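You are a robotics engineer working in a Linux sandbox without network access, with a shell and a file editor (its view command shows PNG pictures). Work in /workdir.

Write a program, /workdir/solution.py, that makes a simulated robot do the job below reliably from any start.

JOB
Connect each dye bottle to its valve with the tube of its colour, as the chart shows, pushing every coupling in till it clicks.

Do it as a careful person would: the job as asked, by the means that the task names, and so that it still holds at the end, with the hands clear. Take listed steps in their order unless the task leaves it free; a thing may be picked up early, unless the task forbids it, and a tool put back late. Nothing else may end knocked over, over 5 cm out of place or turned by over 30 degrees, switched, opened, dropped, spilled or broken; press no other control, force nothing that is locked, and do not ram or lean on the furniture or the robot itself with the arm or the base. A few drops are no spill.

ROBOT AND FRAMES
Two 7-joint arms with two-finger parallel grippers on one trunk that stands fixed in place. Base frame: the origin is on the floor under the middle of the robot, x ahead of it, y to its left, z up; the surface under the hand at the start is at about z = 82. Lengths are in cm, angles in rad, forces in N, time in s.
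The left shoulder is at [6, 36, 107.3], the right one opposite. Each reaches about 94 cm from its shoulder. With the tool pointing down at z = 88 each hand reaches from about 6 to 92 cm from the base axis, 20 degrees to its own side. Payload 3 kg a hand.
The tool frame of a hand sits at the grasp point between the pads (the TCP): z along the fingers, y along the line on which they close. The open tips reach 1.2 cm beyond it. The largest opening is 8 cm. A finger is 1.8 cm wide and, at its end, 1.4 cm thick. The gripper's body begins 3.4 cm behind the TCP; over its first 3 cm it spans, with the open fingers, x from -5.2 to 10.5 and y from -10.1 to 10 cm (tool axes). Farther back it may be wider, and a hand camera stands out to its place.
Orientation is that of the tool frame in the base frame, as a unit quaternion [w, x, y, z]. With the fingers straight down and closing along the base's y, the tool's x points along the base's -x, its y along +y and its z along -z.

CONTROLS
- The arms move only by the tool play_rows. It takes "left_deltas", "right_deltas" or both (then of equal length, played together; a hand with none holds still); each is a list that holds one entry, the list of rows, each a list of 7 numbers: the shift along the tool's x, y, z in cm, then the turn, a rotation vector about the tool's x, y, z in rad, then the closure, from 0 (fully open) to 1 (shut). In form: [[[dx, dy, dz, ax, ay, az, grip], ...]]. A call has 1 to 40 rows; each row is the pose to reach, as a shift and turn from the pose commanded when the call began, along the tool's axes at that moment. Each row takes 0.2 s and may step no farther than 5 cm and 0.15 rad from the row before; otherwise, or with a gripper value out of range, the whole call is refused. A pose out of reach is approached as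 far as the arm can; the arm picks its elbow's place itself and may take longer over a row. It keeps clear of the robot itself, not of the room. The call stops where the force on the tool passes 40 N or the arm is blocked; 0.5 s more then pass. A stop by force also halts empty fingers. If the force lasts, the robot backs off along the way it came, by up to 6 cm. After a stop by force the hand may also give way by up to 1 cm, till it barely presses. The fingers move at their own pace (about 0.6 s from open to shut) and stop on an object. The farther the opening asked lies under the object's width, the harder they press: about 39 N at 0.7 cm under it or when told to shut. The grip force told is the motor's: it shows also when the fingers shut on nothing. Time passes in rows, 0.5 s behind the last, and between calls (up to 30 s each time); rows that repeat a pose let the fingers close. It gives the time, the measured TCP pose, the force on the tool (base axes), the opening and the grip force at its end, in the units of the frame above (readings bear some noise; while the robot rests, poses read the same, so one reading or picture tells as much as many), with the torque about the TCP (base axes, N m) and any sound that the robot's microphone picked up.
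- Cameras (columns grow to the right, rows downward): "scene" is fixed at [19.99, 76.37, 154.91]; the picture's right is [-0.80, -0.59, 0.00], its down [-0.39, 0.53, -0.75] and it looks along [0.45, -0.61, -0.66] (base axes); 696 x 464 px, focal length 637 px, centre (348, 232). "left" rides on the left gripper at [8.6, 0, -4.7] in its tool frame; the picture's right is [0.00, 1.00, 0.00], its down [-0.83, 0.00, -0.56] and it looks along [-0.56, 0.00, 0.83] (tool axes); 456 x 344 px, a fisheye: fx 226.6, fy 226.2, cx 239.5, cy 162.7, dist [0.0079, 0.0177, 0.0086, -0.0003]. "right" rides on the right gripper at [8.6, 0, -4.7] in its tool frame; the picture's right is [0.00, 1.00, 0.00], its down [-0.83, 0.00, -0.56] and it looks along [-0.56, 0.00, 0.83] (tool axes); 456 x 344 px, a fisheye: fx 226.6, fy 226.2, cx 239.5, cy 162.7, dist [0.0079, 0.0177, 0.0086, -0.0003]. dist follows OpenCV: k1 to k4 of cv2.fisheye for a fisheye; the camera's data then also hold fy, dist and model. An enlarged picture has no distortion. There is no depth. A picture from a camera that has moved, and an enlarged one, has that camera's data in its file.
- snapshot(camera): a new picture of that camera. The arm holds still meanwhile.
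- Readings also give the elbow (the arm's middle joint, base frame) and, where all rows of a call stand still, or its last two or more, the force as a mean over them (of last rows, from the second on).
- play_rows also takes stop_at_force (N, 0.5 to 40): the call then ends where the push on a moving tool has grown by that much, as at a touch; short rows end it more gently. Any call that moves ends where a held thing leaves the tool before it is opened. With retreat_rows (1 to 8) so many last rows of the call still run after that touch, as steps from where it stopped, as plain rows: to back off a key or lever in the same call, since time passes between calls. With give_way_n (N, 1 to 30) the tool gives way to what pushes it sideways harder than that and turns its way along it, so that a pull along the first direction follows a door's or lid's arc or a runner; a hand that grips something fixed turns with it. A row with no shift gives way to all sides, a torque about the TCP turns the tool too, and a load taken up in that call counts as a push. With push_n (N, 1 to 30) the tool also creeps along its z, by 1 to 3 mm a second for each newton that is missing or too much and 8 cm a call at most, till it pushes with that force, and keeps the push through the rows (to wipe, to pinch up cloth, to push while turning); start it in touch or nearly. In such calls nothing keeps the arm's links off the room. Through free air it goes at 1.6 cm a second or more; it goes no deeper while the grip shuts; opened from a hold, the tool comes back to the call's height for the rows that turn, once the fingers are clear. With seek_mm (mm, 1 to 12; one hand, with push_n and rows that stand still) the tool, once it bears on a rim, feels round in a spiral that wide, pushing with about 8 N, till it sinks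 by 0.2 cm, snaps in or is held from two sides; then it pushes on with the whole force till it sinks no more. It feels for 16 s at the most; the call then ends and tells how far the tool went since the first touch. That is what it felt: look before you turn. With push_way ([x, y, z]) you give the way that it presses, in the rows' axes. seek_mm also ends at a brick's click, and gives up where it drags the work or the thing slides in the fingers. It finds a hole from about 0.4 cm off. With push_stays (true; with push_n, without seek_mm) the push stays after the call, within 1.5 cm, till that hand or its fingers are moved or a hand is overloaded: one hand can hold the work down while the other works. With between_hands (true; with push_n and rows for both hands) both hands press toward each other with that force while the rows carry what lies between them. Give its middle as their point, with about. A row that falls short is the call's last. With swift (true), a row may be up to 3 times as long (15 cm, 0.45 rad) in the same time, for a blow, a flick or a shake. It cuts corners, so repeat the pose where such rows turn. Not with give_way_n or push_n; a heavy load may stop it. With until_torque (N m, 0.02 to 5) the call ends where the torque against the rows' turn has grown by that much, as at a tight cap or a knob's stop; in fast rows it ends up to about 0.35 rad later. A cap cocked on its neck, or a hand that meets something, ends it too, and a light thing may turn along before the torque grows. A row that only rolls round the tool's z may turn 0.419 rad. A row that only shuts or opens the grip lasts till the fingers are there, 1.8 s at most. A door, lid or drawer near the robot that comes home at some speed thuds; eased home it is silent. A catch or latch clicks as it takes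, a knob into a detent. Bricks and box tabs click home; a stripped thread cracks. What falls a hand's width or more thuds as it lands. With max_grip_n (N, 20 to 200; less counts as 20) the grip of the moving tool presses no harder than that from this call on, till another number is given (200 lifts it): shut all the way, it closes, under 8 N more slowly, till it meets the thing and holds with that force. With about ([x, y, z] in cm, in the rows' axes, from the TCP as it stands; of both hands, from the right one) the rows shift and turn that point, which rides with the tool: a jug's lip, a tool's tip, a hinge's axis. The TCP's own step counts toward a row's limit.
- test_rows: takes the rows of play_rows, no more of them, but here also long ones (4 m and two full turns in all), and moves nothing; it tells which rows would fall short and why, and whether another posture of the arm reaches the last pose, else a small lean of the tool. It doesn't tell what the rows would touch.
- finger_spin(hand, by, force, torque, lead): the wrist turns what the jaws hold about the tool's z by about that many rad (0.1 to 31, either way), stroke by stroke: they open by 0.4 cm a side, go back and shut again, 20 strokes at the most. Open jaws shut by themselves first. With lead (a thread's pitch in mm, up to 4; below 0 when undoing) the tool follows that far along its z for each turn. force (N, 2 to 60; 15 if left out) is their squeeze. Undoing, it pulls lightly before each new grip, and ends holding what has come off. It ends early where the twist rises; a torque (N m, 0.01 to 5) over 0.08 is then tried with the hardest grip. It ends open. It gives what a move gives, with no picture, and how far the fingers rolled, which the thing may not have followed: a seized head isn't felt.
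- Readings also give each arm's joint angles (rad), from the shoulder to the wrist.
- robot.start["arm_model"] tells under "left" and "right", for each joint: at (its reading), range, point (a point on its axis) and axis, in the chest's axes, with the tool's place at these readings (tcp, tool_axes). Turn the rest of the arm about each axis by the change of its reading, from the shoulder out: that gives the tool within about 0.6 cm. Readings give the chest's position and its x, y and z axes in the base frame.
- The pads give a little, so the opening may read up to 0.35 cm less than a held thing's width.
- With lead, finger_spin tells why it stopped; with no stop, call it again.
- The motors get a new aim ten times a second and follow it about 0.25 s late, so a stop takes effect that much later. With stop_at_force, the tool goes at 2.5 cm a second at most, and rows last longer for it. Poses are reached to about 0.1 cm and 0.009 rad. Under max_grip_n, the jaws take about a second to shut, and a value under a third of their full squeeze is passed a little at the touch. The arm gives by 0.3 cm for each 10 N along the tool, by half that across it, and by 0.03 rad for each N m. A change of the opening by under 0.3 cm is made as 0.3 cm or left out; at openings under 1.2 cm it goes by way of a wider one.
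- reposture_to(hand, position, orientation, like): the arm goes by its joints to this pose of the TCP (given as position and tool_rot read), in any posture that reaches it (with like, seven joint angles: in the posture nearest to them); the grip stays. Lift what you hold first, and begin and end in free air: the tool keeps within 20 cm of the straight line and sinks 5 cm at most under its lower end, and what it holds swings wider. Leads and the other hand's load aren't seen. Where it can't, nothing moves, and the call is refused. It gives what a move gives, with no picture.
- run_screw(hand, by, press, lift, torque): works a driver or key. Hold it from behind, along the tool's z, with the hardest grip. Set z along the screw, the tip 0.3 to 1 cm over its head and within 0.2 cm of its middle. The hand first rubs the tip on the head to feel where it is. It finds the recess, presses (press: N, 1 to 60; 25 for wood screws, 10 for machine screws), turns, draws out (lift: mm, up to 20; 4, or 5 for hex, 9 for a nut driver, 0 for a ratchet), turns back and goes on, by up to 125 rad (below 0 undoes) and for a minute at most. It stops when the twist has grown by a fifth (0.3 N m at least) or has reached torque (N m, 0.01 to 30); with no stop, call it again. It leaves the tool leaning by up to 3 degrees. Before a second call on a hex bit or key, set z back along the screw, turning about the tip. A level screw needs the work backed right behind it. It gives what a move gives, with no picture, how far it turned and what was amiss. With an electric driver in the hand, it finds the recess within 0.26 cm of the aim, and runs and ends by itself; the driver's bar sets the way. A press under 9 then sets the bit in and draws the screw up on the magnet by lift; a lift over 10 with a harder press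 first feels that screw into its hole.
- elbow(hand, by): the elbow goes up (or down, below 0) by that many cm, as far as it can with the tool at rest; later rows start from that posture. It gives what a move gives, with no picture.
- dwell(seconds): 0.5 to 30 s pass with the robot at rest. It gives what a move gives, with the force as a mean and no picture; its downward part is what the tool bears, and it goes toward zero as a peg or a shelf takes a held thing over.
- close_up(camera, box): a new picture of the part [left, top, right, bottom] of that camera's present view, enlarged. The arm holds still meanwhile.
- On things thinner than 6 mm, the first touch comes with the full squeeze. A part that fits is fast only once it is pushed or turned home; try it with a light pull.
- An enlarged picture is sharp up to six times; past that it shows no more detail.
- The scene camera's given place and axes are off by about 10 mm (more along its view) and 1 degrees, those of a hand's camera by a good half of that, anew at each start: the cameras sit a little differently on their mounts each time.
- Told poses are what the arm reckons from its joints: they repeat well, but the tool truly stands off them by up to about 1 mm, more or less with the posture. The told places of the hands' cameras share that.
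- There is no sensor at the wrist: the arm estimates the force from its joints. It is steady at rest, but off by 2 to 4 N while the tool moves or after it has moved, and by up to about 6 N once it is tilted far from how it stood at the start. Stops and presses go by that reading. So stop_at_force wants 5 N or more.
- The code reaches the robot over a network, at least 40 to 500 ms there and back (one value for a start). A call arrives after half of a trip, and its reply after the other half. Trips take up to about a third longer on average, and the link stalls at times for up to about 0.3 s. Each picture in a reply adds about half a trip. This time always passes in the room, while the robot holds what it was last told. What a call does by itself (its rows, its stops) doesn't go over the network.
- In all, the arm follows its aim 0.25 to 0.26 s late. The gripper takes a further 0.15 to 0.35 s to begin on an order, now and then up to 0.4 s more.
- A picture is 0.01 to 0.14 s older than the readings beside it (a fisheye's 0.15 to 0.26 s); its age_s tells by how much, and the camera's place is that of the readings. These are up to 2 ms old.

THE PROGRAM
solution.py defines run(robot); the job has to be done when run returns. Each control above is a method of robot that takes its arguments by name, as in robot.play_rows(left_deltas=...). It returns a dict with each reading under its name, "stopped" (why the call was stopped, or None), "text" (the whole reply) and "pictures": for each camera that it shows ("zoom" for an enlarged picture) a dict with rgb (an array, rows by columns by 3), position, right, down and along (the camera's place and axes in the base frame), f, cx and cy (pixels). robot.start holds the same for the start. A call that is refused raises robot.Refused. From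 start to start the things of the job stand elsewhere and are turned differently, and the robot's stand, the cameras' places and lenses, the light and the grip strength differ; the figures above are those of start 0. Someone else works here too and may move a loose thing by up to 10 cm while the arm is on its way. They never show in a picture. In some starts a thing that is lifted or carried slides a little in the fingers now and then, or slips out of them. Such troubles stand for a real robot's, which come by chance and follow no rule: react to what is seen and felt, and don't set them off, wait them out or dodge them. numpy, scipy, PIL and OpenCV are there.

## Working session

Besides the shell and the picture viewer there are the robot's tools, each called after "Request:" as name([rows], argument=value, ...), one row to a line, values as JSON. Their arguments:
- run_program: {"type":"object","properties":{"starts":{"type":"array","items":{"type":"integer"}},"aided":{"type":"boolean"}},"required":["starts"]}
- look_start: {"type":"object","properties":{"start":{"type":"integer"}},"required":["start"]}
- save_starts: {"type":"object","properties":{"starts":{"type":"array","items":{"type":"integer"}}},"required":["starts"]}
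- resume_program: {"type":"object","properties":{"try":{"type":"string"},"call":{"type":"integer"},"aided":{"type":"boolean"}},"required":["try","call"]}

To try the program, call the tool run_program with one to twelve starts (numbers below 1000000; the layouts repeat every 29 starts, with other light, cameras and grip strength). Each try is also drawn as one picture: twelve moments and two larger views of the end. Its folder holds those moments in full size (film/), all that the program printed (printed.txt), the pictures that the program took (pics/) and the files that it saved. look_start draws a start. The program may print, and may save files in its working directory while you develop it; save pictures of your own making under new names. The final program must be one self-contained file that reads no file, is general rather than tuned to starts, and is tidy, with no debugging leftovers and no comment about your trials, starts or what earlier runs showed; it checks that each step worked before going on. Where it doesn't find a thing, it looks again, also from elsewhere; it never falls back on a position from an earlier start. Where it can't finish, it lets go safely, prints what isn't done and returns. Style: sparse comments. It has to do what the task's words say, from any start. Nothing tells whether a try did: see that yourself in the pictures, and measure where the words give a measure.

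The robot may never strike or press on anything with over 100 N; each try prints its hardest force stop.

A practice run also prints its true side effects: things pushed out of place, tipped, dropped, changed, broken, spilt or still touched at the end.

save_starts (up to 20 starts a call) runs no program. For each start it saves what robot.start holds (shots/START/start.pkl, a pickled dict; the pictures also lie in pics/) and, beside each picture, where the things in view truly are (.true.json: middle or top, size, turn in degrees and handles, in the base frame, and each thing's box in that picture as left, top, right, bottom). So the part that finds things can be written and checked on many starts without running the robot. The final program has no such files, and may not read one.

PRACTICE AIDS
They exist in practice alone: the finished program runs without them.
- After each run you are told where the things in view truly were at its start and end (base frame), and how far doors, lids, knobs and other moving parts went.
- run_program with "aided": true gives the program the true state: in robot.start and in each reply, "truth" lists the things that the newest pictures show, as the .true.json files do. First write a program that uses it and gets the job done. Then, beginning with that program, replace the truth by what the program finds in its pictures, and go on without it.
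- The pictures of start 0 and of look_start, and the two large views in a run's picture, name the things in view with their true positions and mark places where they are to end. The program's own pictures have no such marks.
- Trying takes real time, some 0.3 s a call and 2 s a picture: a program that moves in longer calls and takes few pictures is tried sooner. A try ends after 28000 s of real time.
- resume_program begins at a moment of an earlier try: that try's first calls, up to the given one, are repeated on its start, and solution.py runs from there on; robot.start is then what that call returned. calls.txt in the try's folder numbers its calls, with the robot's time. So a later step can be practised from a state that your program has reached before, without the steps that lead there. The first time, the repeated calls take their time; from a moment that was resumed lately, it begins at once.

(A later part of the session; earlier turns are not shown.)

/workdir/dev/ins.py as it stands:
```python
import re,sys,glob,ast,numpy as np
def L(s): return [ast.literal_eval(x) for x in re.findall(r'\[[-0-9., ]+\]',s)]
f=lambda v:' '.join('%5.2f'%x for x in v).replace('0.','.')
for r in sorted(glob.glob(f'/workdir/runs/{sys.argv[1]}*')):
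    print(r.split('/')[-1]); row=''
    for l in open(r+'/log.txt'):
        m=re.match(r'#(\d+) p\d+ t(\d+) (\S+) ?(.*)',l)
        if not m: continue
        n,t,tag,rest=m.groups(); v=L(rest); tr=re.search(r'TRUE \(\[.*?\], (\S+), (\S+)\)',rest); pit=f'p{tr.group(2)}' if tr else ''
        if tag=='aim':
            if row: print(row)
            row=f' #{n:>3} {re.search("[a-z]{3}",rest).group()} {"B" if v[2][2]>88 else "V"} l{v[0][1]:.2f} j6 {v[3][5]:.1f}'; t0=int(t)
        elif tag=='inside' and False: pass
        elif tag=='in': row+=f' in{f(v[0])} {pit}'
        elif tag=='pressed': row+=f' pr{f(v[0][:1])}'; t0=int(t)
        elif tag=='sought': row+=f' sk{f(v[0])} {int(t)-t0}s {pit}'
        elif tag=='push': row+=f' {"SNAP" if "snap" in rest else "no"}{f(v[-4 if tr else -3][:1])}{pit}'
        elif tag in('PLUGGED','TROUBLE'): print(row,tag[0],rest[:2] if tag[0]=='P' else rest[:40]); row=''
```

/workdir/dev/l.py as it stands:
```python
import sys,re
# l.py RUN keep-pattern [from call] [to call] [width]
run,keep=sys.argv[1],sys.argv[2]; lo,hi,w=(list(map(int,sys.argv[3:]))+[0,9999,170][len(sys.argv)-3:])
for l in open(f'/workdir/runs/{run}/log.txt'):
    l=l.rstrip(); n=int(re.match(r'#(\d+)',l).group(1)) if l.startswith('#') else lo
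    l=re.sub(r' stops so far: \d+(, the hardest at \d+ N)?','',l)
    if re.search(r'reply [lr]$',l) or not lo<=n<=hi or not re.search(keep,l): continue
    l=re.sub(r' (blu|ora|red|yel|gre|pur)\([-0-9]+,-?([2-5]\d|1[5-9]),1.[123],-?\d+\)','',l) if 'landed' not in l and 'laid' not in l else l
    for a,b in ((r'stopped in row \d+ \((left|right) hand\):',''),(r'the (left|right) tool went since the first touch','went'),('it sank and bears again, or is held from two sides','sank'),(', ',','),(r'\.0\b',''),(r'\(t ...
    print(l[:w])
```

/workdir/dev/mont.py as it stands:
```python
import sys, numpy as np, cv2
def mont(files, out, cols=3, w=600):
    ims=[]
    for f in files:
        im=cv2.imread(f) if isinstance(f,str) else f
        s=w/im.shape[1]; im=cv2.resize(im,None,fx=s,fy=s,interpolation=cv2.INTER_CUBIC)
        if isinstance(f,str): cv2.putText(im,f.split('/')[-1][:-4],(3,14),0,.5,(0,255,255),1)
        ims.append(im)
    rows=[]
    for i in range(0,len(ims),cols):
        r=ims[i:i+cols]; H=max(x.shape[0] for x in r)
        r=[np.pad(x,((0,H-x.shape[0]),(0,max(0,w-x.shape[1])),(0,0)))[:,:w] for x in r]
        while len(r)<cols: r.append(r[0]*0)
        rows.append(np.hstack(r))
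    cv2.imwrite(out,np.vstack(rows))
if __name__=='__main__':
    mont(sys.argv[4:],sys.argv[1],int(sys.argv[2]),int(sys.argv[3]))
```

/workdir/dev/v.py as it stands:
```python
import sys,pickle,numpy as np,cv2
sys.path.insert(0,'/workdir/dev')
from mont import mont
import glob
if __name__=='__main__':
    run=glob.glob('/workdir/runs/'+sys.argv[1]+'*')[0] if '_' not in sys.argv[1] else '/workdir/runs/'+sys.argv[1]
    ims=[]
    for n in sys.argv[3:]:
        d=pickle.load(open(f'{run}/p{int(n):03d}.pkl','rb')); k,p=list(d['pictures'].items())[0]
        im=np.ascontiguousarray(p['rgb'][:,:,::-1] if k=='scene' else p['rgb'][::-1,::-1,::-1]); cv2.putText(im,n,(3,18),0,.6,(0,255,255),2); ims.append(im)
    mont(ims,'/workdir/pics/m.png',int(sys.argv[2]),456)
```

```bash
cd /workdir && cp -r src src_026 && for r in runs/026_*; do echo "== $r"; python dev/l.py $(basename $r) "TROUBLE|SNAG|depths|LOOSE|GONE|40 N|overload|pop|thud|left the tool" 0 9999 230; done
```

```text
== runs/026_start31
#633 p106 t1172 depths {0: 1.22,1: 1.23,2: 1.3,3: 1.33,4: 1.37,5: 1.42,6: 1.12,7: 1.08,8: 1.21,9: 1.25,10: 1.34,11: 1.35} unseen set()
== runs/026_start33
#66 p19 t136 reply l the force on the tool passed its limit at 40 N 
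#77 p21 t160 TROUBLE the yellow coupling sits badly in the fingers blu(2,34,1,-2) blu(2,38,1,-2) gre(12,-33,1,0) gre(12,-37,1,0) ora(2,26,1,-2) ora(2,30,1,-2) red(12,-25,1,0) red(12,-29,1,0) yel(-13,-4,.5,-59) yel(-7,8,10.8,-3) [[
#101 p25 t208 TROUBLE the fingers don't get down to the yellow tube blu(2,34,1,-2) blu(2,38,1,-2) gre(12,-33,1,0) gre(12,-37,1,0) ora(2,26,1,-2) ora(2,30,1,-2) red(12,-25,1,0) red(12,-29,1,0) yel(-12,-2,.5,-68) yel(-4,18,1,10) [[.
#613 p91 t1418 reply r the force on the tool passed its limit at 40 N 
#785 p110 t1846 TROUBLE the orange coupling doesn't click home ora(4,-6,8.6,0) [[-.019,-.668,-.009,2.648,.003,.965,-.038],[.379,.389,-.119,2.066,.148,.401,.183]]
#855 p131 t1975 depths {0: .86,1: 1,2: 1.17,3: 1.34,4: 1.51,5: 1.69,6: .79,7: .89,8: 1.2,9: 1.24,10: 1.39,11: 1.5} unseen set()
== runs/026_start34
#361 p57 t658 TROUBLE the right hand can't reach [ 35.9 -15.5 90.7] [[-.117,-.574,-.288,2.56,-.101,.949,-.33],[-2.171,.258,2.84,2.793,-.656,.714,2.072]]
#374 p59 t682 reply r the force on the tool passed its limit at 40 N 
#623 p103 t1130 depths {0: 1.35,1: 1.33,2: 1.36,3: 1.37,4: 1.36,5: 1.39,6: 1.3,7: 1.24,8: 1.39,9: 1.32,10: 1.34,11: 1.32} unseen set()
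== runs/026_start42
#270 p45 t532 reply l the force on the tool passed its limit at 40 N 
#357 p55 t708 TROUBLE the right hand can't reach [ 35.1 -11.3 85.6] [[-.075,-.506,-.433,2.485,-.134,.951,-.412],[-2.082,.127,2.84,2.749,-.705,.611,2.082]]
#366 p56 t724 TROUBLE the right hand can't reach [ 35. -11.4 90.8] [[-.075,-.506,-.433,2.485,-.134,.951,-.412],[-2.016,.227,2.81,2.726,-.681,.763,2.087]]
#660 p106 t1301 depths {0: 1.53,1: 1.61,2: 1.75,3: 1.86,4: 1.99,5: 2.09,6: 1.46,7: 1.53,8: 1.62,9: 1.8,10: 1.91,11: 2.01} unseen set()
== runs/026_start47
#402 p63 t769 reply r heard: snap the force on the tool passed its limit at 40 N 
#629 p104 t1184 depths {0: 1.51,1: 1.45,2: 1.45,3: 1.27,4: 1.32,5: 1.19,6: 1.44,7: 1.33,8: 1.39,9: 1.24,10: 1.24,11: 1.1} unseen set()
== runs/026_start49
#149 p30 t289 TROUBLE reposture_to was refused: it found no way there; nothing moved gre(-12,-8,.7,-58) gre(-2,6,2.6,0) [[-.098,-.621,-.185,2.606,-.063,.958,-.227],[-2.34,1.101,2.159,2.471,-.883,1.33,.258]]
#581 p88 t1212 TROUBLE the fingers don't get down to the orange tube ora(-12,-26,.7,-59) [[-.093,-.614,-.187,2.599,-.063,.96,-.227],[.052,.293,.106,2.368,-.869,.494,1.969]]
#597 p90 t1241 TROUBLE the fingers don't get down to the orange tube ora(-12,-26,.7,-59) [[-.093,-.614,-.187,2.599,-.063,.96,-.227],[.19,.291,-.03,2.372,-.84,.469,1.962]]
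#675 p112 t1375 depths {0: 1.3,1: 1.34,2: 1.38,3: 1.42,4: 1.47,5: 1.34,6: 1.27,7: 1.22,8: 1.35,9: 1.38,10: 1.45,11: 1.41} unseen set()
== runs/026_start59
#411 p62 t876 reply r heard: snap the force on the tool passed its limit at 40 N 
#688 p110 t1438 depths {0: 1.33,1: 1.32,2: 1.36,3: 1.22,4: 1.41,5: 1.41,6: 1.26,7: 1.23,8: 1.35,9: 1.3,10: 1.36,11: 1.37} unseen set()
== runs/026_start61
#282 p48 t636 reply l the force on the tool passed its limit at 40 N 
#407 p63 t919 reply l the held thing left the tool
#407 p63 t919 TROUBLE the left hand was stopped: the held thing left the tool
#642 p110 t1430 depths {0: 1.55,1: 1.46,2: 1.43,3: 1.39,4: 1.34,5: 1.27,6: 1.47,7: 1.44,8: 1.37,9: 1.32,10: 1.28,11: 1.2} unseen set()
== runs/026_start62
#627 p106 t1302 depths {0: 1.56,1: 1.53,2: 1.52,3: 1.44,4: 1.42,5: 1.35,6: 1.45,7: 1.44,8: 1.48,9: 1.34,10: 1.4,11: 1.36} unseen set()
== runs/026_start63
#375 p58 t698 TROUBLE the right hand can't reach [ 36.2 -15.5 90.7] [[-.124,-.567,-.279,2.553,-.103,.955,-.321],[-2.161,.274,2.84,2.775,-.649,.759,2.079]]
#570 p84 t1080 TROUBLE the orange coupling is no longer in its socket ora(-3,-11,.8,-9) [[-.103,-.592,-.302,2.567,-.113,.955,-.316],[-.096,.03,.663,2.566,-.229,.293,.782]]
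#669 p108 t1244 depths {0: 1.06,1: 1.13,2: 1.18,3: 1.25,4: 1.19,5: 1.36,6: 1.04,7: 1.15,8: 1.21,9: 1.12,10: 1.3,11: 1.26} unseen set()
== runs/026_start64
#326 p53 t654 reply r heard: thud the held thing left the tool
#326 p53 t654 TROUBLE the right hand was stopped: the held thing left the tool
#606 p90 t1228 TROUBLE the fingers don't get down to the orange tube ora(-14,-26,.8,-67) [[-.086,-.634,-.195,2.615,-.086,.953,-.208],[-1.468,-.335,1.847,2.74,-.216,.298,1.768]]
#621 p92 t1256 TROUBLE the fingers don't get down to the orange tube ora(-14,-26,.8,-67) [[-.086,-.635,-.195,2.615,-.086,.953,-.208],[-1.374,-.468,1.85,2.737,.253,.312,1.428]]
#710 p114 t1416 depths {0: 1.43,1: 1.42,2: 1.42,3: 1.46,4: 1.45,5: 1.45,6: 1.41,7: 1.29,8: 1.36,9: 1.33,10: 1.35,11: 1.39} unseen set()
== runs/026_start65
#618 p102 t1187 depths {0: 1.28,1: 1.46,2: 1.44,3: 1.29,4: 1.37,5: 1.36,6: 1.44,7: 1.27,8: 1.42,9: 1.32,10: 1.34,11: 1.28} unseen set()
```

View /workdir/runs/026_start61/film.png

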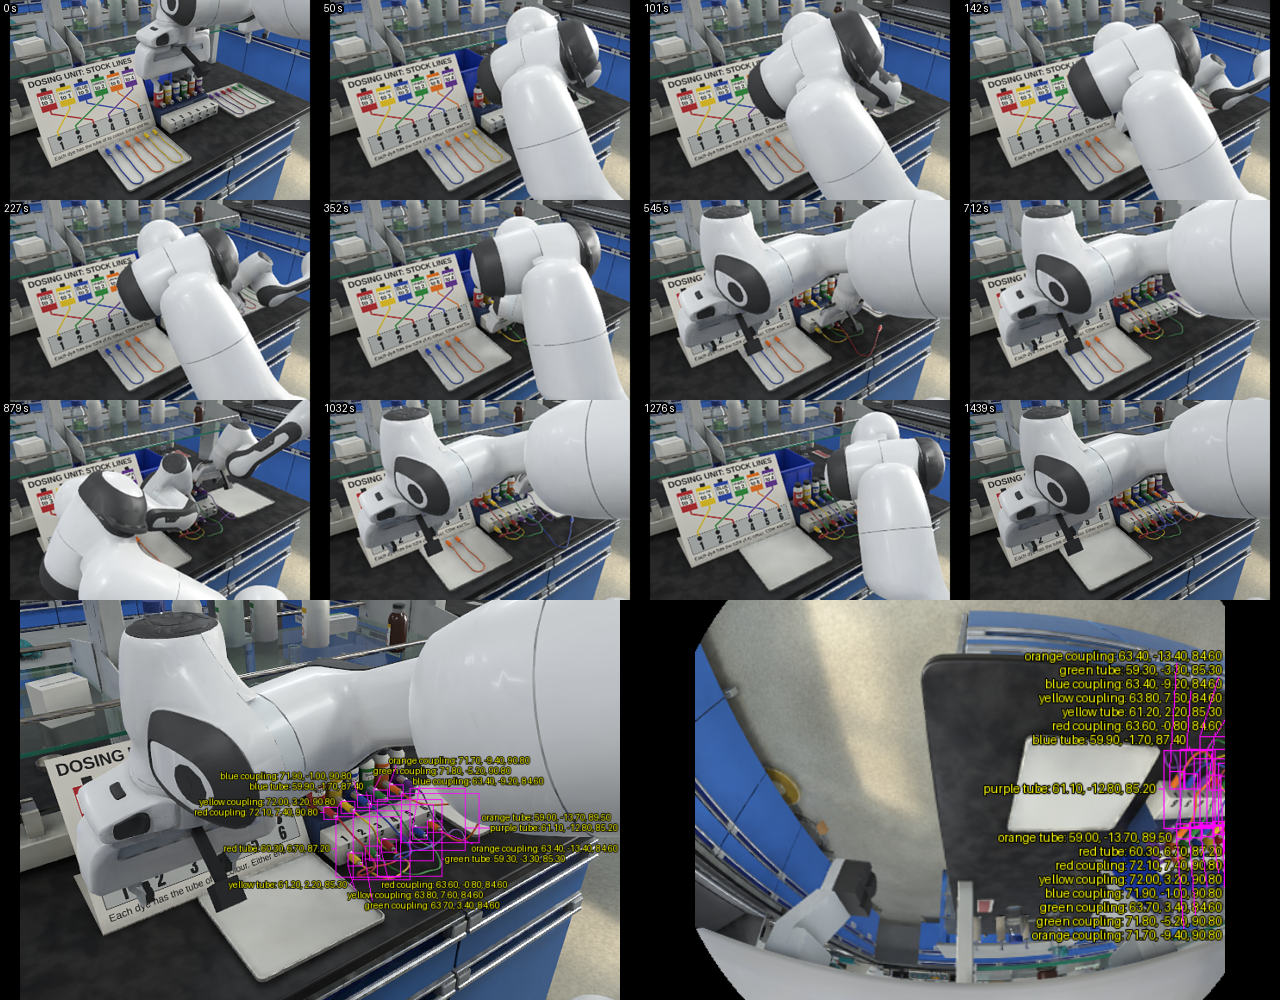

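```bash
cd /workdir && python dev/ins.py 026 | cut -c1-200
```

```text
026_start31
 # 64 yel V l0.26 j6 0.4 in .01  .05 -.06 p0 pr .64 SNAP .52p1 P 0 
 #100 yel B l0.36 j6 0.6 in-.02  .01 -.06 p1 pr .67 SNAP .52p1 P 7 
 #140 gre V l0.19 j6 0.7 in .09 -.02 -.01 p0 pr .61 SNAP .66p0 P 1 
 #199 gre B l0.35 j6 0.4 in-.06  .05 -.07 p0 pr .56 SNAP .52p0 P 9 
 #238 red V l0.23 j6 0.7 in .19  .02  .02 p1 pr .78 SNAP .71p0 P 2 
 #295 red B l0.36 j6 0.5 in-.20  .01 -.09 p0 pr .45 SNAP .52p1 P 6 
 #343 pur V l0.20 j6 0.4 in .32  .01 -.06  SNAP .95 P 3 
 #378 pur B l0.27 j6 0.5 in-.11  .01  .01  pr .61 SNAP .54 P 11
 #424 blu V l0.25 j6 0.7 in .06  .06 -.04 p1 pr .60 SNAP .75p0 P 4 
 #478 blu B l0.37 j6 0.5 in .17  .03 -.03 p0 pr .59 SNAP .63p0 P 8 
 #543 ora V l0.24 j6 0.9 in-.04 -.00 -.07 p1 pr .72 SNAP .63p0 P 5 
 #603 ora B l0.36 j6 0.3 in .14  .00  .01 p1 pr .60 SNAP .57p1 P 10
026_start33
 # 63 yel V l0.29 j6 0.5 in .50  .02 -.01 p0 no .81p2 no 1.34p2 T the yellow coupling sits badly in the fi
 T the fingers don't get down to the yellow
 #133 yel V l0.25 j6 0.4 in-.26  .01 -.04 p0 pr-.25 pr .19 no .46p0 SNAP 1.28p0 P 0 
 #180 yel B l0.42 j6 0.5 in-.79 -.06 -.07 p-8 pr-.34 pr-.14
 #185 yel B l0.42 j6 0.5 in-.75  .16  .28 p-4 pr-.73 pr-.70
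 #190 yel B l0.42 j6 0.5 in-.68 -.06 -.19 p-3 pr-.02 pr-.01
 #195 yel B l0.42 j6 0.5 in-.67  .46 -.04 p-6 pr-.67 pr-.65
 #200 yel B l0.42 j6 0.5 in-.54 -.35 -.02 p-6 pr-.19 pr-.02
 #222 yel B l0.32 j6 0.6 in-.40  .01 -.00 p0 pr .31 SNAP .61p0 P 7 
 #263 gre V l0.19 j6 0.7 in-.07  .00 -.01 p0 pr .38 pr .43 SNAP .60p-1 P 1 
 #323 gre B l0.35 j6 0.3 in-.02 -.03 -.04 p0 pr .48 SNAP .50p0 P 9 
 #363 red V l0.21 j6 0.5 in-.11  .02  .00 p1 pr .52 pr .54 SNAP .62p0 P 2 
 #417 red B l0.36 j6 0.5 in .05 -.01 -.05 p0 pr .47 pr .58 SNAP .60p0 P 6 
 #486 pur V l0.21 j6 0.4 in .28  .04 -.01  pr .80 SNAP .50 P 3 
 #523 pur B l0.40 j6 0.4 in-.14  .01 -.01  pr .52 SNAP .54 P 11
 #569 blu V l0.25 j6 0.8 in .14  .05 -.04 p0 pr .59 SNAP .63p1 P 4 
 #622 blu B l0.36 j6 0.5 in-.08  .01 -.05 p0 pr .44 pr .53 SNAP .65p0 P 8 
 #689 ora V l0.18 j6 0.3 in-.02  .03  .03 p1 pr .64 SNAP .51p1 P 5 
 #725 ora B l0.27 j6 0.4 in .00  .04 -.05 p-7 pr .17 pr .30 no .05p-7 no .25p-6 no .50p-7 no .59p-6
 #750 ora B l0.27 j6 0.4 in .10  .01 -.06 p-5 pr .45 no .02p-5 no .28p-4 no .42p-5 no .57p-5
 #774 ora B l0.27 j6 0.4 in .06  .06 -.03 p-7 pr .37 no .07p-7 no .46p-6 no .49p-6 no .71p-6 T the orange coupling doesn't click home o
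 #823 ora B l0.43 j6 0.2 in-.44 -.01  .01 p-2 pr .28 pr .33 no .15p-1 SNAP .72p0 P 10
026_start34
 # 61 yel V l0.26 j6 0.1 in-.14  .01 -.03 p0 pr .53 SNAP .58p0 P 0 
 # 97 yel B l0.36 j6 0.3 in-.21  .02 -.03 p0 pr .38 SNAP .57p0 P 7 
 #138 gre V l0.23 j6 0.5 in-.07 -.02 -.01 p0 pr .56 SNAP .63p-1 P 1 
 #197 gre B l0.33 j6 0.4 in .19  .09 -.00 p0 pr .66 SNAP .52p1 P 9 
 #236 red V l0.22 j6 0.6 in .16  .01  .03 p0 pr .61 SNAP .62p0 P 2 
 #293 red B l0.36 j6 0.2 in-.19 -.00  .03 p0 pr .49 SNAP .51p1 P 6 
 #342 pur V l0.23 j6 0.3 in .27  .02 -.02  pr .76 SNAP .54 P 3 Traceback (most recent call last):
  File "/workdir/dev/ins.py", line 9, in <module>
    n,t,tag,rest=m.groups(); v=L(rest); tr=re.search(r'TRUE \(\[.*?\], (\S+), (\S+)\)',rest); pit=f'p{tr.group(2)}' if tr else ''
                               ~^^^^^^
  File "/workdir/dev/ins.py", line 2, in L
    def L(s): return [ast.literal_eval(x) for x in re.findall(r'\[[-0-9., ]+\]',s)]
                      ~~~~~~~~~~~~~~~~^^^
    node_or_string = parse(node_or_string.lstrip(" \t"), mode='eval')
    return compile(source, filename, mode, flags,
                   _feature_version=feature_version, optimize=optimize)
  File "<unknown>", line 1
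    [ 35.9 -15.5  90.7]
      ^^^^^^^^^^^^^^^^
SyntaxError: invalid syntax. Perhaps you forgot a comma?
```

```bash
cd /workdir && sed -i 's/n,t,tag,rest=m.groups(); v=L(rest);/n,t,tag,rest=m.groups(); v=L(rest) if tag not in ("TROUBLE","reply") else [];/' dev/ins.py && python dev/ins.py 026 > /tmp/ins.txt; awk '/start/ || / no /|| / T /||!/SNAP/' /tmp/ins.txt | sed -n '14,200p' | cut -c1-200; echo; grep -c SNAP /tmp/ins.txt; grep SNAP /tmp/ins.txt | grep -vc " no "
```

```text
 #823 ora B l0.43 j6 0.2 in-.44 -.01  .01 p-2 pr .28 pr .33 no .15p-1 SNAP .72p0 P 10
026_start34
 T the right hand can't reach [ 35.9 -15.5 
 #535 ora V l0.24 j6 0.5 in .13  .04  .03 p0 pr .58 no .25p1 SNAP .81p1 P 5 
026_start42
 # 63 yel V l0.19 j6 0.1 in-.13  .02  .04 p1 pr .50 no .16p0 SNAP .70p1 P 0 
 #100 yel B l0.33 j6 0.2 in .04  .06 -.04 p0 pr .49 no .29p1 SNAP .85p1 P 7 
 #247 red V l0.24 j6 0.1 in-.06  .02  .02 p0 pr .58 no .25p-2 SNAP .69p0 P 2 
 #284 red B l0.32 j6 0.2 in .13  .08  .04 p1 pr .58 no .15p1 SNAP .82p0 P 6 
 #335 pur V l0.19 j6 0.4 in .12  .03 -.08  pr .77 no .13 SNAP .86 P 3 
 T the right hand can't reach [ 35.1 -11.3 
 T the right hand can't reach [ 35.  -11.4 
 #525 blu B l0.38 j6 0.2 in .32  .03 -.04 p0 no .44p1 SNAP .88p2 P 8 
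 #564 ora V l0.22 j6 0.4 in .01  .07 -.00 p1 pr .24 pr .25
 #630 ora B l0.39 j6 0.4 in .32  .11  .02 p0 no .64p1 SNAP 1.46p1 P 10
026_start47
 #362 pur V l0.24 j6 0.4 in .06  .05 -.02  pr .60 no .43 SNAP .90 P 3 
 #399 pur B l0.36 j6 0.4 in .49 -.02 -.06  no .19 SNAP .99 P 11
026_start49
 #139 gre V l0.24 j6 0.9 in .29  .05 -.10 p0 pr .59 T reposture_to was refused: it found no wa
 T the fingers don't get down to the orange
 T the fingers don't get down to the orange
026_start59
 # 99 yel B l0.36 j6 0.4 in .11  .05 -.02 p0 pr .59 no .13p1 SNAP 1.10p1 P 7 
 #345 pur V l0.21 j6 0.4 in .20  .08  .02  pr .68 no .15 no .61 no .68 no .85
 #454 blu V l0.20 j6 0.6 in .18 -.02  .01 p1 pr .60 no .24p3 no .85p3 no 1.19p2 no 1.41p1
026_start61
 #198 gre B l0.36 j6 0.4 in .09  .03 -.02 p-2 pr .55 no .20p-2 SNAP .69p-2 P 9 
 #295 red B l0.35 j6 0.4 in-.04 -.02  .02 p1 pr .60 no .15p1 SNAP 1.09p0 P 6 
 T the left hand was stopped: stopped in ro
026_start62
026_start63
 # 63 yel V l0.26 j6 0.1 in-.01  .04 -.03 p0 pr .57 no .17p1 SNAP .60p2 P 0 
 #100 yel B l0.38 j6 0.2 in-.06  .04  .02 p1 pr .49 no .24p-1 SNAP .75p1 P 7 
 #142 gre V l0.24 j6 0.4 in .07  .03 -.00 p0 pr .45 pr .53 no .23p-1 SNAP .97p0 P 1 
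 #243 red V l0.24 j6 0.6 in-.04  .02  .05 p0 pr .39 pr .44 no .27p0 SNAP .66p0 P 2 
 #302 red B l0.35 j6 0.2 in-.17  .02 -.00 p0 pr .18 pr .48 no .15p0 SNAP .69p2 P 6 
 #354 pur V l0.12 j6 0.4 in .34  .03 -.03  no .59 no .63 SNAP 1.06 P 3 
 T the right hand can't reach [ 36.2 -15.5 
 #445 blu V l0.24 j6 0.4 in .57  .05 -.11 p2 no .37p2 no .81p3 no 1.00p2 SNAP 1.29p1 P 4 
 #509 blu B l0.39 j6 0.3 in .15  .06 -.13 p0 pr .45 no .43p1 SNAP .86p2 P 8 
 #549 ora V l0.24 j6 0.5 in .05  .11 -.05 p1 pr .22 pr .27
 #554 ora V l0.24 j6 0.5 in-.09  .03  .20 p1 pr .10 pr .61 T the orange coupling is no longer in its 
 #602 ora V l0.17 j6 0.3 in .01 -.07  .07 p1 pr .53 no .18p1 SNAP .96p1 P 5 
026_start64
 T the right hand was stopped: stopped in r
 T the fingers don't get down to the orange
 T the fingers don't get down to the orange
 #669 ora B l0.47 j6 0.3 in-.53 -.00  .02 p-4 pr-.53 pr .07
 #674 ora B l0.47 j6 0.3 in-.54  .10  .27 p-3 pr-.55 pr-.54
026_start65

144
120
```

```bash
cd /workdir && python dev/l.py 026_start33 "." 55 135 210 | grep -v "^#[0-9]* p[0-9]* t[0-9]* \(survey\|track\)" | head -60
```

```text
#56 p19 t108 gauge yellow [57.74,-4.46,93.08] [.96,-.05,-.29] .61 [.46,.13,-.57] [1,-.05,-.04] 1.3 TRUE ([57.5,-4.6,93],-2,16)
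#58 p19 t114 posture right [-.152,-.41,-.468,2.402,-.073,.941,-.559] [.815,-1.169,-1.1,2.318,-.977,1.403,.105] [.04,.04,.03]
#62 p19 t125 hold [0,-.08,0] [-1.6,-8.6,25.9] [2.056,-1.412,-1.82,2.108,-1.812,.571,-.546]
#63 p19 t127 aim [.05,.29,-.1] yellow [60.55,-2.56,85.39] socket [64.2,-2.48,84.77] [.194,.627,.426,1.916,-.775,.454,1.243] TRUE ([60.9,-2.6,84.7],3,-1)
#64 p19 t132 in True [.5,.02,-.01] [-.3,.8,.2] yellow [61.63,-2.54,85.41] TRUE ([61.9,-2.6,84.7],3,0)
#65 p19 t134 push 21 False [] [.81,.02,-.03] [-17.7,5.8,1.2] yellow [62.44,-2.52,85.38] TRUE ([62.6,-2.6,84.7],3,2)
#66 p19 t136 reply l the force on the tool passed its limit at 40 N 
#66 p19 t136 push 23 True [] [1.34,.09,.06] [1.1,2.7,2.1] yellow [62.97,-2.45,85.47] TRUE ([63,-2.6,84.7],3,2)
#71 p19 t150 posture right [.819,-1.136,-1.101,2.304,-.96,1.398,.096] [-.143,-.4,-.469,2.384,-.079,.955,-.552] [.04,.01,.02]
#77 p21 t160 gauge yellow [57.21,-4.3,93.28] [.96,-.02,-.28] .58 [-.34,.05,-.57] [1,0,-.03] 1.3 TRUE ([57.5,-4.4,93],-3,17)
#77 p21 t160 TROUBLE the yellow coupling sits badly in the fingers blu(2,34,1,-2) blu(2,38,1,-2) gre(12,-33,1,0) gre(12,-37,1,0) ora(2,26,1,-2) ora(2,30,1,-2) red(12,-25,1,0) red(12,-29,1,0) yel(-13,-4,.5,-59) 
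#80 p22 t164 spot [-4,18.5,-.9] .16
#88 p23 t182 laid [-4,18.5,-.9] blu(2,34,1,-2) blu(2,38,1,-2) gre(12,-33,1,0) gre(12,-37,1,0) ora(2,26,1,-2) ora(2,30,1,-2) red(12,-25,1,0) red(12,-29,1,0) yel(-12,-2,.5,-68) yel(-4,18,1,9)
#92 p24 t190 seen yellow [60.6,5.61,83.45] [.98,.2,0] [-4.04,18.46,-1.31] 0 True [3.03,3.03] TRUE ([60.8,5.6,83.2],9,0)
#92 p24 t190 seen yellow [52.39,-14.71,82.87] [.34,-.93,-.09] [-11.91,-1.99,-1.89] 1.11 True [1.67,1.67] TRUE ([52,-15.1,82.7],-68,0)
#92 p24 t190 ADVANCE yellow 0 left 0 4.35 TRUE ([60.8,5.6,83.2],9,0) ([52,-15.1,82.7],-68,0)
#95 p25 t196 near yellow [52.4,-15.65,81.87] [.36,-.93,-.06] .51 TRUE ([52,-15.1,82.7],-68,0)
#98 p25 t202 touch left 0 1.15 [-1.2,.19,0] 2.92 True [-.01,.02,.85] [.295,.789,.578,1.758,-.578,.586,-.044]
#101 p25 t208 touch left 0 1.15 [-1.2,.19,0] 2.92 True [.01,.03,.85] [.298,.785,.574,1.759,-.576,.585,-.035]
#101 p25 t208 TROUBLE the fingers don't get down to the yellow tube blu(2,34,1,-2) blu(2,38,1,-2) gre(12,-33,1,0) gre(12,-37,1,0) ora(2,26,1,-2) ora(2,30,1,-2) red(12,-25,1,0) red(12,-29,1,0) yel(-12,-2,.5,-68)
#106 p25 t221 posture left [-.389,-.698,.316,2.637,.281,.993,-.264] [-.021,-.661,-.012,2.644,.005,.962,-.042] [.05,-.02,-.03]
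#108 p26 t225 seen yellow [60.69,5.43,83.47] [.99,.1,.02] [-3.96,18.29,-1.29] .35 False [4.07,4.07] TRUE ([60.8,5.5,83.2],10,0)
#108 p26 t225 ADVANCE yellow 0 left 0 4.42 TRUE ([60.8,5.5,83.2],10,0) ([51.9,-15.1,82.7],-68,0)
#111 p27 t232 near yellow [60.85,5.67,83.16] [.99,.16,.04] .7 TRUE ([60.8,5.5,83.2],10,0)
#114 p27 t239 touch left 0 3.83 [.16,.29,0] 2.92 True [0,-.01,.04] [.325,.518,.178,2.059,-.688,.417,1.248]
#115 p27 t241 width 1.32
#120 p27 t256 top [-8.09,-8.53,41.92] [-1.07,.7,0] blu(2,34,1,-2) blu(2,38,1,-2) gre(12,-33,1,0) gre(12,-37,1,0) ora(2,26,1,-1) ora(2,30,1,-2) red(12,-25,1,0) red(12,-29,1,0) yel(-12,-2,9.9,-45) yel(-8,-9,44,-5
#122 p27 t261 landed [-11.98,-1.56,10.17] [-1.07,.25,0] blu(2,34,1,-2) blu(2,38,1,-2) gre(12,-33,1,0) gre(12,-37,1,0) ora(2,26,1,-1) ora(2,30,1,-2) red(12,-25,1,0) red(12,-29,1,0) yel(-12,-2,12,-61) yel(-12,-6,
#126 p29 t267 gauge yellow [57.53,-4.33,93.25] [.97,.02,-.24] .71 [-.02,.12,-.55] [1,.03,0] 1.3 TRUE ([57.9,-4.5,93],-3,14)
#128 p29 t273 posture right [-.143,-.4,-.469,2.386,-.08,.955,-.552] [.831,-1.155,-1.1,2.302,-.977,1.415,.113] [.06,-.01,.02]
#132 p29 t284 hold [-.06,-.04,.02] [.1,-5.8,27] [2.063,-1.398,-1.826,2.105,-1.813,.562,-.527]
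#133 p29 t286 aim [-.05,.25,-.1] yellow [61.49,-2.49,85.42] socket [64.57,-2.45,84.77] [.595,.585,.009,1.92,-.138,.38,.684] TRUE ([61.9,-2.6,84.7],-3,0)
#134 p29 t289 in True [-.26,.01,-.04] [-.2,-.6,.9] yellow [61.73,-2.44,85.38] TRUE ([62.1,-2.6,84.7],-3,0)
#135 p29 t293 pressed [-.25,-.03,-.12] [-12,2.6,2.8] yellow [61.74,-2.48,85.3] TRUE ([62.2,-2.6,84.6],-3,0)
```

```bash
cd /workdir && python dev/l.py 026_start34 "." 343 420 200 | grep -v "^#[0-9]* p[0-9]* t[0-9]* \(track\)" | head -60; echo; python dev/l.py 026_start42 "." 345 385 200 | grep -v "^#[0-9]* p[0-9]* t[0-9]* \(track\)" | head -60
```

```text
#343 p55 t625 in True [.27,.02,-.02] [-3.3,.3,.4] purple [46.34,-.27,85.93]
#344 p55 t630 pressed [.76,.03,.01] [-9.5,-.4,1.8] purple [46.83,-.27,85.96]
#345 p55 t631 reply r heard: snap
#345 p55 t631 push 21 False ['snap'] [.54,.02,.05] [-16,-1.1,.6] purple [47.37,-.25,86.01]
#355 p56 t651 posture left [.822,-1.133,-.969,2.485,-.902,1.354,.3] [-.117,-.574,-.286,2.56,-.099,.951,-.33] [.02,-.05,.03]
#355 p56 t651 PLUGGED 3
#357 p56 t654 survey right [-8.98,-17.09,17.38]
#358 p57 t654 seen purple [36.27,-15.96,83.01] [.47,-.88,-.03] [-12.85,-18.18,-1.54] 0 False [0,.09]
#358 p57 t654 ADVANCE purple 11 right 0 .09
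#361 p57 t658 TROUBLE the right hand can't reach [ 35.9 -15.5 90.7] [[-.117,-.574,-.288,2.56,-.101,.949,-.33],[-2.171,.258,2.84,2.793,-.656,.714,2.072]]
#366 p57 t670 posture right [-2.218,1.196,2.203,2.519,-.937,1.412,.438] [-.093,-.623,-.211,2.604,-.087,.956,-.241] [-.05,.03,0]
#367 p57 t672 survey right [-8.9,-18.18,17.34]
#368 p58 t672 seen purple [36.28,-15.94,83.02] [.49,-.87,-.03] [-12.83,-18.16,-1.54] 0 False [0,.09]
#368 p58 t672 ADVANCE purple 11 right 0 2.59
#371 p59 t677 near purple [36.37,-15.8,82.9] [.47,-.88,-.02] .96
#374 p59 t682 reply r the force on the tool passed its limit at 40 N 
#374 p59 t682 touch right 0 .09 [-.88,.36,0] 3.33 True [.02,-.04,-.15] [-.927,-.333,1.74,2.829,-.073,.298,1.763]
#375 p59 t684 width 1.34
#381 p61 t693 gauge purple [42.76,-6.04,92.81] [.94,.01,-.35] .85 [.67,.2,-.54] [1,.01,.03] 1.34
#383 p61 t699 posture left [-.117,-.574,-.288,2.56,-.099,.949,-.33] [1.073,-1.475,-.979,2.447,-1.133,1.676,.464] [.03,-.03,.02]
#387 p61 t708 hold [0,.01,-.05] [.8,.4,27.3] [2.1,-1.436,-1.763,2.436,-2.175,.778,-.052]
#388 p61 t710 aim [-.01,.35,.1] purple [53.71,-8.6,91.37] socket [57.55,-8.43,90.75] [.045,.195,.419,2.41,-.667,.244,1.1]
#389 p61 t712 in True [-.08,.07,.03] [-1.9,2.8,.2] purple [54.22,-8.6,91.41]
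#390 p61 t716 pressed [.51,.09,.04] [-10.3,2.9,3.5] purple [54.81,-8.58,91.42]
#391 p61 t718 reply r heard: snap
#391 p61 t718 push 21 False ['snap'] [.57,-.02,.02] [-17.6,1.2,1.8] purple [55.38,-8.6,91.44]
#401 p62 t736 posture left [.981,-1.332,-.995,2.456,-1.047,1.539,.41] [-.124,-.564,-.281,2.553,-.091,.951,-.33] [-.02,-.01,-.02]
#401 p62 t736 PLUGGED 11
#404 p62 t742 survey left [.77,35.57,17.4]
#405 p63 t742 seen blue [53.34,39.6,83.13] [1,-.02,0] [3.82,37.5,-1.43] 0 False [0,None] TRUE ([53.4,39.7,83.2],-2,0)
#405 p63 t742 seen blue [53.17,35.56,83.13] [1,-.07,0] [3.67,33.46,-1.43] 0 True [0,None] TRUE ([53.2,35.7,83.2],-2,0)
#405 p63 t742 ADVANCE blue 4 left 0 .9 TRUE ([53.4,39.7,83.2],-2,0) ([53.2,35.7,83.2],-2,0)
#408 p64 t745 near blue [53.2,39.72,83.31] [1,-.04,.04] .98 TRUE ([53.4,39.7,83.2],-2,0)
#411 p64 t749 touch left 0 0 [-.04,.29,0] 2.92 True [.07,-.01,.49] [-.094,.201,.082,2.653,.398,.002,-.454]
#414 p64 t754 touch left 0 0 [-.04,.29,0] 2.92 True [.06,-.02,.5] [-.089,.202,.077,2.656,.394,-.007,-.45]
#415 p64 t756 width 1.26
#420 p64 t772 top [-7.93,-25.34,41.86] [-1.05,.7,0] blu(-11,-23,8.6,-49) blu(-7,-26,43.5,-60)

#349 p53 t697 posture left [.763,-1.07,-1.028,2.416,-.876,1.316,.157] [-.075,-.504,-.433,2.484,-.133,.953,-.414] [.04,.05,-.01]
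#349 p53 t697 PLUGGED 3
#351 p53 t700 survey right [-9.06,-17.22,17.45]
#352 p54 t700 seen purple [35.46,-11.77,83.01] [.21,-.98,-.02] [-13.37,-19.48,-1.55] 0 False [0,.79]
#352 p54 t700 ADVANCE purple 11 right 0 .79
#355 p55 t705 near purple [35.52,-11.7,82.67] [.2,-.98,-.02] .98
#357 p55 t708 TROUBLE the right hand can't reach [ 35.1 -11.3 85.6] [[-.075,-.506,-.433,2.485,-.134,.951,-.412],[-2.082,.127,2.84,2.749,-.705,.611,2.082]]
#362 p55 t718 survey right [-9.09,-19.48,17.34]
#363 p56 t718 seen purple [35.46,-11.79,83.08] [.18,-.98,.01] [-13.37,-19.5,-1.48] 0 False [0,.79]
#363 p56 t718 ADVANCE purple 11 right 0 3.29
#366 p56 t724 TROUBLE the right hand can't reach [ 35. -11.4 90.8] [[-.075,-.506,-.433,2.485,-.134,.951,-.412],[-2.016,.227,2.81,2.726,-.681,.763,2.087]]
#369 p56 t732 posture right [-2.159,1.164,2.241,2.559,-.899,1.379,.539] [-.058,-.654,-.122,2.637,-.04,.962,-.154] [-.01,.04,-.02]
#370 p56 t735 survey right [-8.88,-19.53,17.4]
#371 p57 t735 seen purple [35.49,-11.82,83.08] [.18,-.98,.02] [-13.33,-19.54,-1.48] 0 False [0,.79]
#373 p57 t743 survey left [-8.9,-14.33,17.58]
#374 p58 t743 seen purple [35.58,-11.9,83.13] [.18,-.98,-.01] [-13.25,-19.62,-1.43] 0 False [0,.79]
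#374 p58 t743 ADVANCE purple 11 left 4.64 3.48
#375 p58 t745 survey left [-8.95,-10.41,17.33]
#376 p59 t745 spot [-4,-19,-.9] .25
#381 p59 t756 touch left 4.64 0 [-1.4,.38,0] 2.6 True [-.01,.03,-.3] [.496,.358,.529,2.519,.548,-.042,-.983]
#382 p59 t758 width .27
```

```bash
cd /workdir && python dev/l.py 026_start49 "." 112 185 200 | grep -v "^#[0-9]* p[0-9]* t[0-9]* \(track\)" | head -60; echo; python dev/l.py 026_start49 "." 566 630 220 | grep -v "^#[0-9]* p[0-9]* t[0-9]* \(track\)" | head -60
```

```text
#112 p25 t214 posture right [.902,-1.222,-.997,2.445,-.977,1.45,.33] [-.127,-.546,-.295,2.531,-.096,.958,-.353] [.02,.05,.02]
#112 p25 t214 PLUGGED 7
#115 p25 t221 survey right [7.99,-41.08,17.4]
#116 p26 t221 seen green [80.27,-42.08,82.9] [.98,.18,-.01] [11.15,-38.94,-1.64] 0 False [None,0] TRUE ([80.5,-41.9,83.2],10,0)
#116 p26 t221 seen green [80.9,-46.08,82.91] [.99,.17,-.01] [11.78,-42.94,-1.63] 0 True [None,0] TRUE ([81.2,-45.8,83.2],10,0)
#116 p26 t221 ADVANCE green 1 right 0 .9 TRUE ([80.5,-41.9,83.2],10,0) ([81.2,-45.8,83.2],10,0)
#119 p27 t225 near green [80.12,-42.03,83.17] [.98,.17,.01] .98 TRUE ([80.5,-41.9,83.2],10,0)
#122 p27 t231 touch right 0 0 [.17,.26,0] 2.92 True [-.02,.02,.01] [-.038,.775,-.054,1.614,.192,.506,-.398]
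#123 p27 t233 width 1.29
#128 p27 t247 top [-8.12,-12.7,42.03] [-1.04,.7,0] gre(-11,-6,9.8,-56) gre(-8,-14,44.4,-60)
#130 p27 t252 landed [-12.04,-5.85,10.1] [-1.05,.25,0] blu(3,36,1.3,-2) blu(3,40,1.3,-2) gre(-12,-7,12.1,-60) gre(-13,-8,.8,-52) ora(3,28,1.3,-2) ora(3,32,1.3,-2) red(10,-31,1.3,10) red(11,-35,1.3,10)
#134 p29 t257 gauge green [62.51,.98,92.85] [.97,0,-.24] .88 [.31,-.1,-.71] [1,0,.01] 1.29 TRUE ([63,1.1,92.7],0,14)
#139 p29 t265 aim [0,.24,0] green [65.61,3.21,85.32] socket [69.1,3.1,84.55] [-.077,.927,.833,1.623,-1.068,.859,1.204] TRUE ([66.5,3.2,84.6],0,0)
#140 p29 t269 in True [.29,.05,-.1] [3.3,1.7,-1.5] green [66.49,3.26,85.25] TRUE ([67.3,3.3,84.6],0,0)
#141 p29 t273 pressed [.59,.06,-.06] [-7.5,-.4,-.2] green [66.79,3.27,85.29] TRUE ([67.6,3.3,84.6],0,0)
#149 p30 t289 TROUBLE reposture_to was refused: it found no way there; nothing moved gre(-12,-8,.7,-58) gre(-2,6,2.6,0) [[-.098,-.621,-.185,2.606,-.063,.958,-.227],[-2.34,1.101,2.159,2.471,-.883,1.33,
#153 p32 t297 inside 1 green [67.17,3.16,84.64] [1,0,.03] .96 [.69,.03,.1] TRUE ([67.6,3.3,84.6],0,-1)
#156 p32 t303 width 1.33
#157 p32 t310 posture right [-2.342,1.1,2.162,2.471,-.883,1.332,.26] [1.065,-1.473,-.993,2.435,-1.141,1.676,.445] [.01,.04,-.04]
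#161 p32 t320 hold [-.1,.02,.04] [2.4,.4,27.9] [2.274,-1.459,-1.813,1.892,-1.778,.592,-.565]
#162 p32 t322 reply l heard: snap
#162 p32 t322 push 21 False ['snap'] [.62,.01,.06] [-15,5.6,-1] green [67.24,3.24,85.37] TRUE ([68.2,3.2,84.6],1,0)
#172 p33 t343 posture right [.897,-1.234,-.993,2.459,-.984,1.445,.333] [-.119,-.56,-.304,2.546,-.105,.944,-.351] [.04,.03,-.03]
#172 p33 t343 PLUGGED 1 gre(-12,-8,.8,-58)
#175 p33 t351 survey right [-8.88,-8.5,17.44]
#176 p34 t351 seen green [56.53,-11.39,83.01] [.52,-.85,-.03] [-12.58,-8.22,-1.53] 0 False [0,0] TRUE ([56.9,-11.4,82.7],-58,0)
#176 p34 t351 ADVANCE green 9 right 0 0 TRUE ([68.2,3.3,84.6],1,-1) ([56.9,-11.4,82.7],-58,0)
#179 p35 t356 near green [56.63,-11.25,82.79] [.53,-.85,-.01] .91 TRUE ([56.9,-11.4,82.7],-58,0)
#182 p35 t362 touch right 0 0 [-1.01,.37,0] 2.92 True [-.06,.02,-.08] [.511,.44,.012,2.142,-.646,.649,2.07]
#183 p35 t364 width 1.29

#569 p86 t1192 posture left [.873,-1.1,-.915,2.527,-.859,1.33,.407] [-.094,-.614,-.187,2.601,-.061,.958,-.229] [.01,-.04,-.05]
#569 p86 t1192 PLUGGED 5 ora(-12,-26,.7,-59)
#571 p86 t1195 survey right [-8.97,-25.08,17.33]
#572 p87 t1195 seen orange [57.06,-29.74,83.01] [.52,-.85,-.02] [-12.1,-26.41,-1.54] 0 False [0,0] TRUE ([57.4,-29.8,82.7],-59,0)
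#572 p87 t1195 ADVANCE orange 10 right 0 0 TRUE ([68.5,-13.6,84.6],0,0) ([57.4,-29.8,82.7],-59,0)
#575 p88 t1201 near orange [57.1,-29.54,82.85] [.51,-.86,-.01] .98 TRUE ([57.4,-29.8,82.7],-59,0)
#578 p88 t1207 touch right 0 0 [-1.04,.37,0] 2.92 True [-.02,-.08,.95] [.054,.291,.103,2.372,-.885,.489,1.984]
#581 p88 t1212 touch right 0 0 [-1.04,.37,0] 2.92 True [0,0,.91] [.052,.293,.106,2.368,-.869,.494,1.969]
#581 p88 t1212 TROUBLE the fingers don't get down to the orange tube ora(-12,-26,.7,-59) [[-.093,-.614,-.187,2.599,-.063,.96,-.227],[.052,.293,.106,2.368,-.869,.494,1.969]]
#586 p88 t1222 posture right [.084,-.606,-.49,2.538,-.246,.972,-.239] [-.119,-.559,-.309,2.541,-.108,.951,-.342] [.03,-.04,.01]
#587 p88 t1225 survey right [-9.18,-26.25,17.38]
#588 p89 t1225 seen orange [57.07,-29.73,83] [.51,-.86,-.03] [-12.1,-26.4,-1.55] 0 False [0,0] TRUE ([57.4,-29.8,82.7],-59,0)
#588 p89 t1225 ADVANCE orange 10 right 0 2.5 TRUE ([68.5,-13.6,84.6],0,0) ([57.4,-29.8,82.7],-59,0)
#591 p90 t1230 near orange [57.11,-29.57,82.82] [.51,-.86,0] .98 TRUE ([57.4,-29.8,82.7],-59,0)
#594 p90 t1236 touch right 0 0 [-1.04,.38,0] 2.92 True [.09,.05,.98] [.19,.291,-.028,2.37,-.84,.475,1.963]
#597 p90 t1241 touch right 0 0 [-1.04,.38,0] 2.92 True [.1,.01,.93] [.19,.291,-.03,2.372,-.84,.469,1.962]
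#597 p90 t1241 TROUBLE the fingers don't get down to the orange tube ora(-12,-26,.7,-59) [[-.093,-.614,-.187,2.599,-.063,.96,-.227],[.19,.291,-.03,2.372,-.84,.469,1.962]]
#602 p90 t1251 posture right [.204,-.639,-.595,2.531,-.328,.993,-.178] [-.119,-.553,-.309,2.539,-.099,.955,-.361] [-.02,.01,.08]
#603 p90 t1254 survey right [-8.96,-26.36,17.4]
#604 p91 t1254 seen orange [57.05,-29.74,83.02] [.53,-.85,-.03] [-12.12,-26.41,-1.53] 0 False [0,0] TRUE ([57.4,-29.8,82.7],-59,0)
#604 p91 t1254 ADVANCE orange 10 right 4.88 3.49 TRUE ([68.5,-13.6,84.6],0,0) ([57.4,-29.8,82.7],-59,0)
#605 p91 t1258 survey right [-9,-6.36,17.37]
#606 p92 t1258 spot [6,-26.5,-.9] .32
#611 p92 t1269 touch right 4.88 0 [-1.05,.38,0] 2.6 True [.04,.06,-.18] [.288,.291,-.026,2.398,-.829,.497,2.065]
#612 p92 t1271 width .3
#622 p93 t1293 laid [1.12,-26.5,-.9] ora(6,-26,1.2,-19)
#624 p93 t1296 survey right [-1.82,-26.46,17.32]
#625 p94 t1296 seen orange [75.39,-29.9,82.94] [.94,-.34,0] [6.23,-26.58,-1.61] 0 False [None,0] TRUE ([75.6,-29.7,83.2],-19,0)
#625 p94 t1296 ADVANCE orange 10 right 0 0 TRUE ([68.5,-13.7,84.6],0,0) ([75.6,-29.7,83.2],-19,0)
#628 p95 t1300 near orange [75.23,-29.8,83.15] [.94,-.33,.05] .98 TRUE ([75.6,-29.7,83.2],-19,0)
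```

```bash
cd /workdir && python dev/v.py 026_start49 2 87 88 && cp pics/m.png pics/m1.png && python dev/l.py 026_start64 "." 592 660 200 | grep -v "^#[0-9]* p[0-9]* t[0-9]* \(track\)" | head -40; python dev/v.py 026_start64 2 89 90; python - <<'E'
import cv2,numpy as np
a=cv2.imread('/workdir/pics/m1.png');b=cv2.imread('/workdir/pics/m.png')
h=max(a.shape[1],b.shape[1])
cv2.imwrite('/workdir/pics/m.png',np.vstack([a,b]) if a.shape[1]==b.shape[1] else a)
E
```

```text
#594 p88 t1208 posture left [.86,-1.115,-.908,2.543,-.871,1.332,.417] [-.086,-.634,-.195,2.613,-.084,.955,-.208] [.05,0,.06]
#594 p88 t1208 PLUGGED 5 ora(-14,-26,.8,-66)
#596 p88 t1212 survey right [-9.03,-25.32,17.49]
#597 p89 t1212 seen orange [45.22,-28.21,82.99] [.42,-.91,-.04] [-14.06,-25.26,-1.51] 0 False [0,0] TRUE ([45.5,-28.6,82.7],-66,0)
#597 p89 t1212 ADVANCE orange 10 right 0 0 TRUE ([58.5,-13.6,84.6],-1,0) ([45.5,-28.6,82.7],-66,0)
#600 p90 t1217 near orange [45.36,-28.08,82.71] [.4,-.92,.01] .92 TRUE ([45.5,-28.6,82.7],-66,0)
#603 p90 t1223 touch right 0 0 [-1.16,.39,0] 2.92 True [.07,.07,1.11] [-1.527,-.255,1.862,2.726,-.408,.349,1.895]
#606 p90 t1228 touch right 0 0 [-1.16,.39,0] 2.92 True [.13,.05,.85] [-1.468,-.335,1.847,2.74,-.216,.298,1.768]
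#606 p90 t1228 TROUBLE the fingers don't get down to the orange tube ora(-14,-26,.8,-67) [[-.086,-.634,-.195,2.615,-.086,.953,-.208],[-1.468,-.335,1.847,2.74,-.216,.298,1.768]]
#611 p90 t1239 survey right [-8.87,-25.23,17.44]
#612 p91 t1239 seen orange [45.25,-28.17,82.97] [.38,-.93,-.04] [-14.03,-25.21,-1.54] 0 False [0,0] TRUE ([45.5,-28.6,82.7],-67,0)
#612 p91 t1239 ADVANCE orange 10 right 0 2.5 TRUE ([58.5,-13.6,84.6],-1,0) ([45.5,-28.6,82.7],-67,0)
#615 p92 t1245 near orange [45.38,-28.02,82.8] [.39,-.92,-.01] .92 TRUE ([45.5,-28.6,82.7],-67,0)
#618 p92 t1251 touch right 0 0 [-1.17,.37,0] 2.92 True [.03,.06,1] [-1.354,-.466,1.831,2.738,.25,.319,1.431]
#621 p92 t1256 touch right 0 0 [-1.17,.37,0] 2.92 True [.08,-.03,.76] [-1.374,-.468,1.85,2.737,.253,.312,1.428]
#621 p92 t1256 TROUBLE the fingers don't get down to the orange tube ora(-14,-26,.8,-67) [[-.086,-.635,-.195,2.615,-.086,.953,-.208],[-1.374,-.468,1.85,2.737,.253,.312,1.428]]
#626 p92 t1267 posture right [-.471,-.534,.016,2.546,.122,.956,-.518] [-.127,-.559,-.297,2.545,-.094,.953,-.346] [.04,.01,.01]
#627 p92 t1269 survey right [-9.11,-25.15,17.43]
#628 p93 t1269 seen orange [45.24,-28.2,82.98] [.37,-.93,-.04] [-14.04,-25.25,-1.52] 0 False [0,0] TRUE ([45.5,-28.6,82.7],-67,0)
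#628 p93 t1269 ADVANCE orange 10 right 4.65 3.48 TRUE ([58.5,-13.6,84.6],-1,0) ([45.5,-28.6,82.7],-67,0)
#629 p93 t1273 survey right [-9.03,-6.32,17.47]
#630 p94 t1273 spot [6,-26.5,-.9] .32
#635 p94 t1284 touch right 4.65 0 [-1.22,.38,0] 2.6 True [0,-.03,-.13] [-1.351,-.393,1.894,2.724,-.007,.363,1.778]
#636 p94 t1286 width .26
#646 p95 t1307 laid [1.35,-26.51,-.9] ora(7,-26,1.3,-18)
#648 p95 t1311 survey right [-1.67,-26.5,17.46]
#649 p96 t1311 seen orange [65.75,-29.25,82.91] [.95,-.31,0] [6.47,-26.24,-1.59] 0 False [None,0] TRUE ([65.9,-29.4,83.2],-18,0)
#649 p96 t1311 ADVANCE orange 10 right 0 0 TRUE ([58.5,-13.6,84.6],-1,0) ([65.9,-29.4,83.2],-18,0)
#652 p97 t1315 near orange [65.6,-29.18,83.16] [.95,-.31,.03] .98 TRUE ([65.9,-29.4,83.2],-18,0)
#655 p97 t1321 touch right 0 0 [-.32,.41,0] 2.92 True [.02,-.01,.08] [-.548,.56,.623,2.15,-1.358,.424,1.503]
#656 p97 t1322 width 1.32
```

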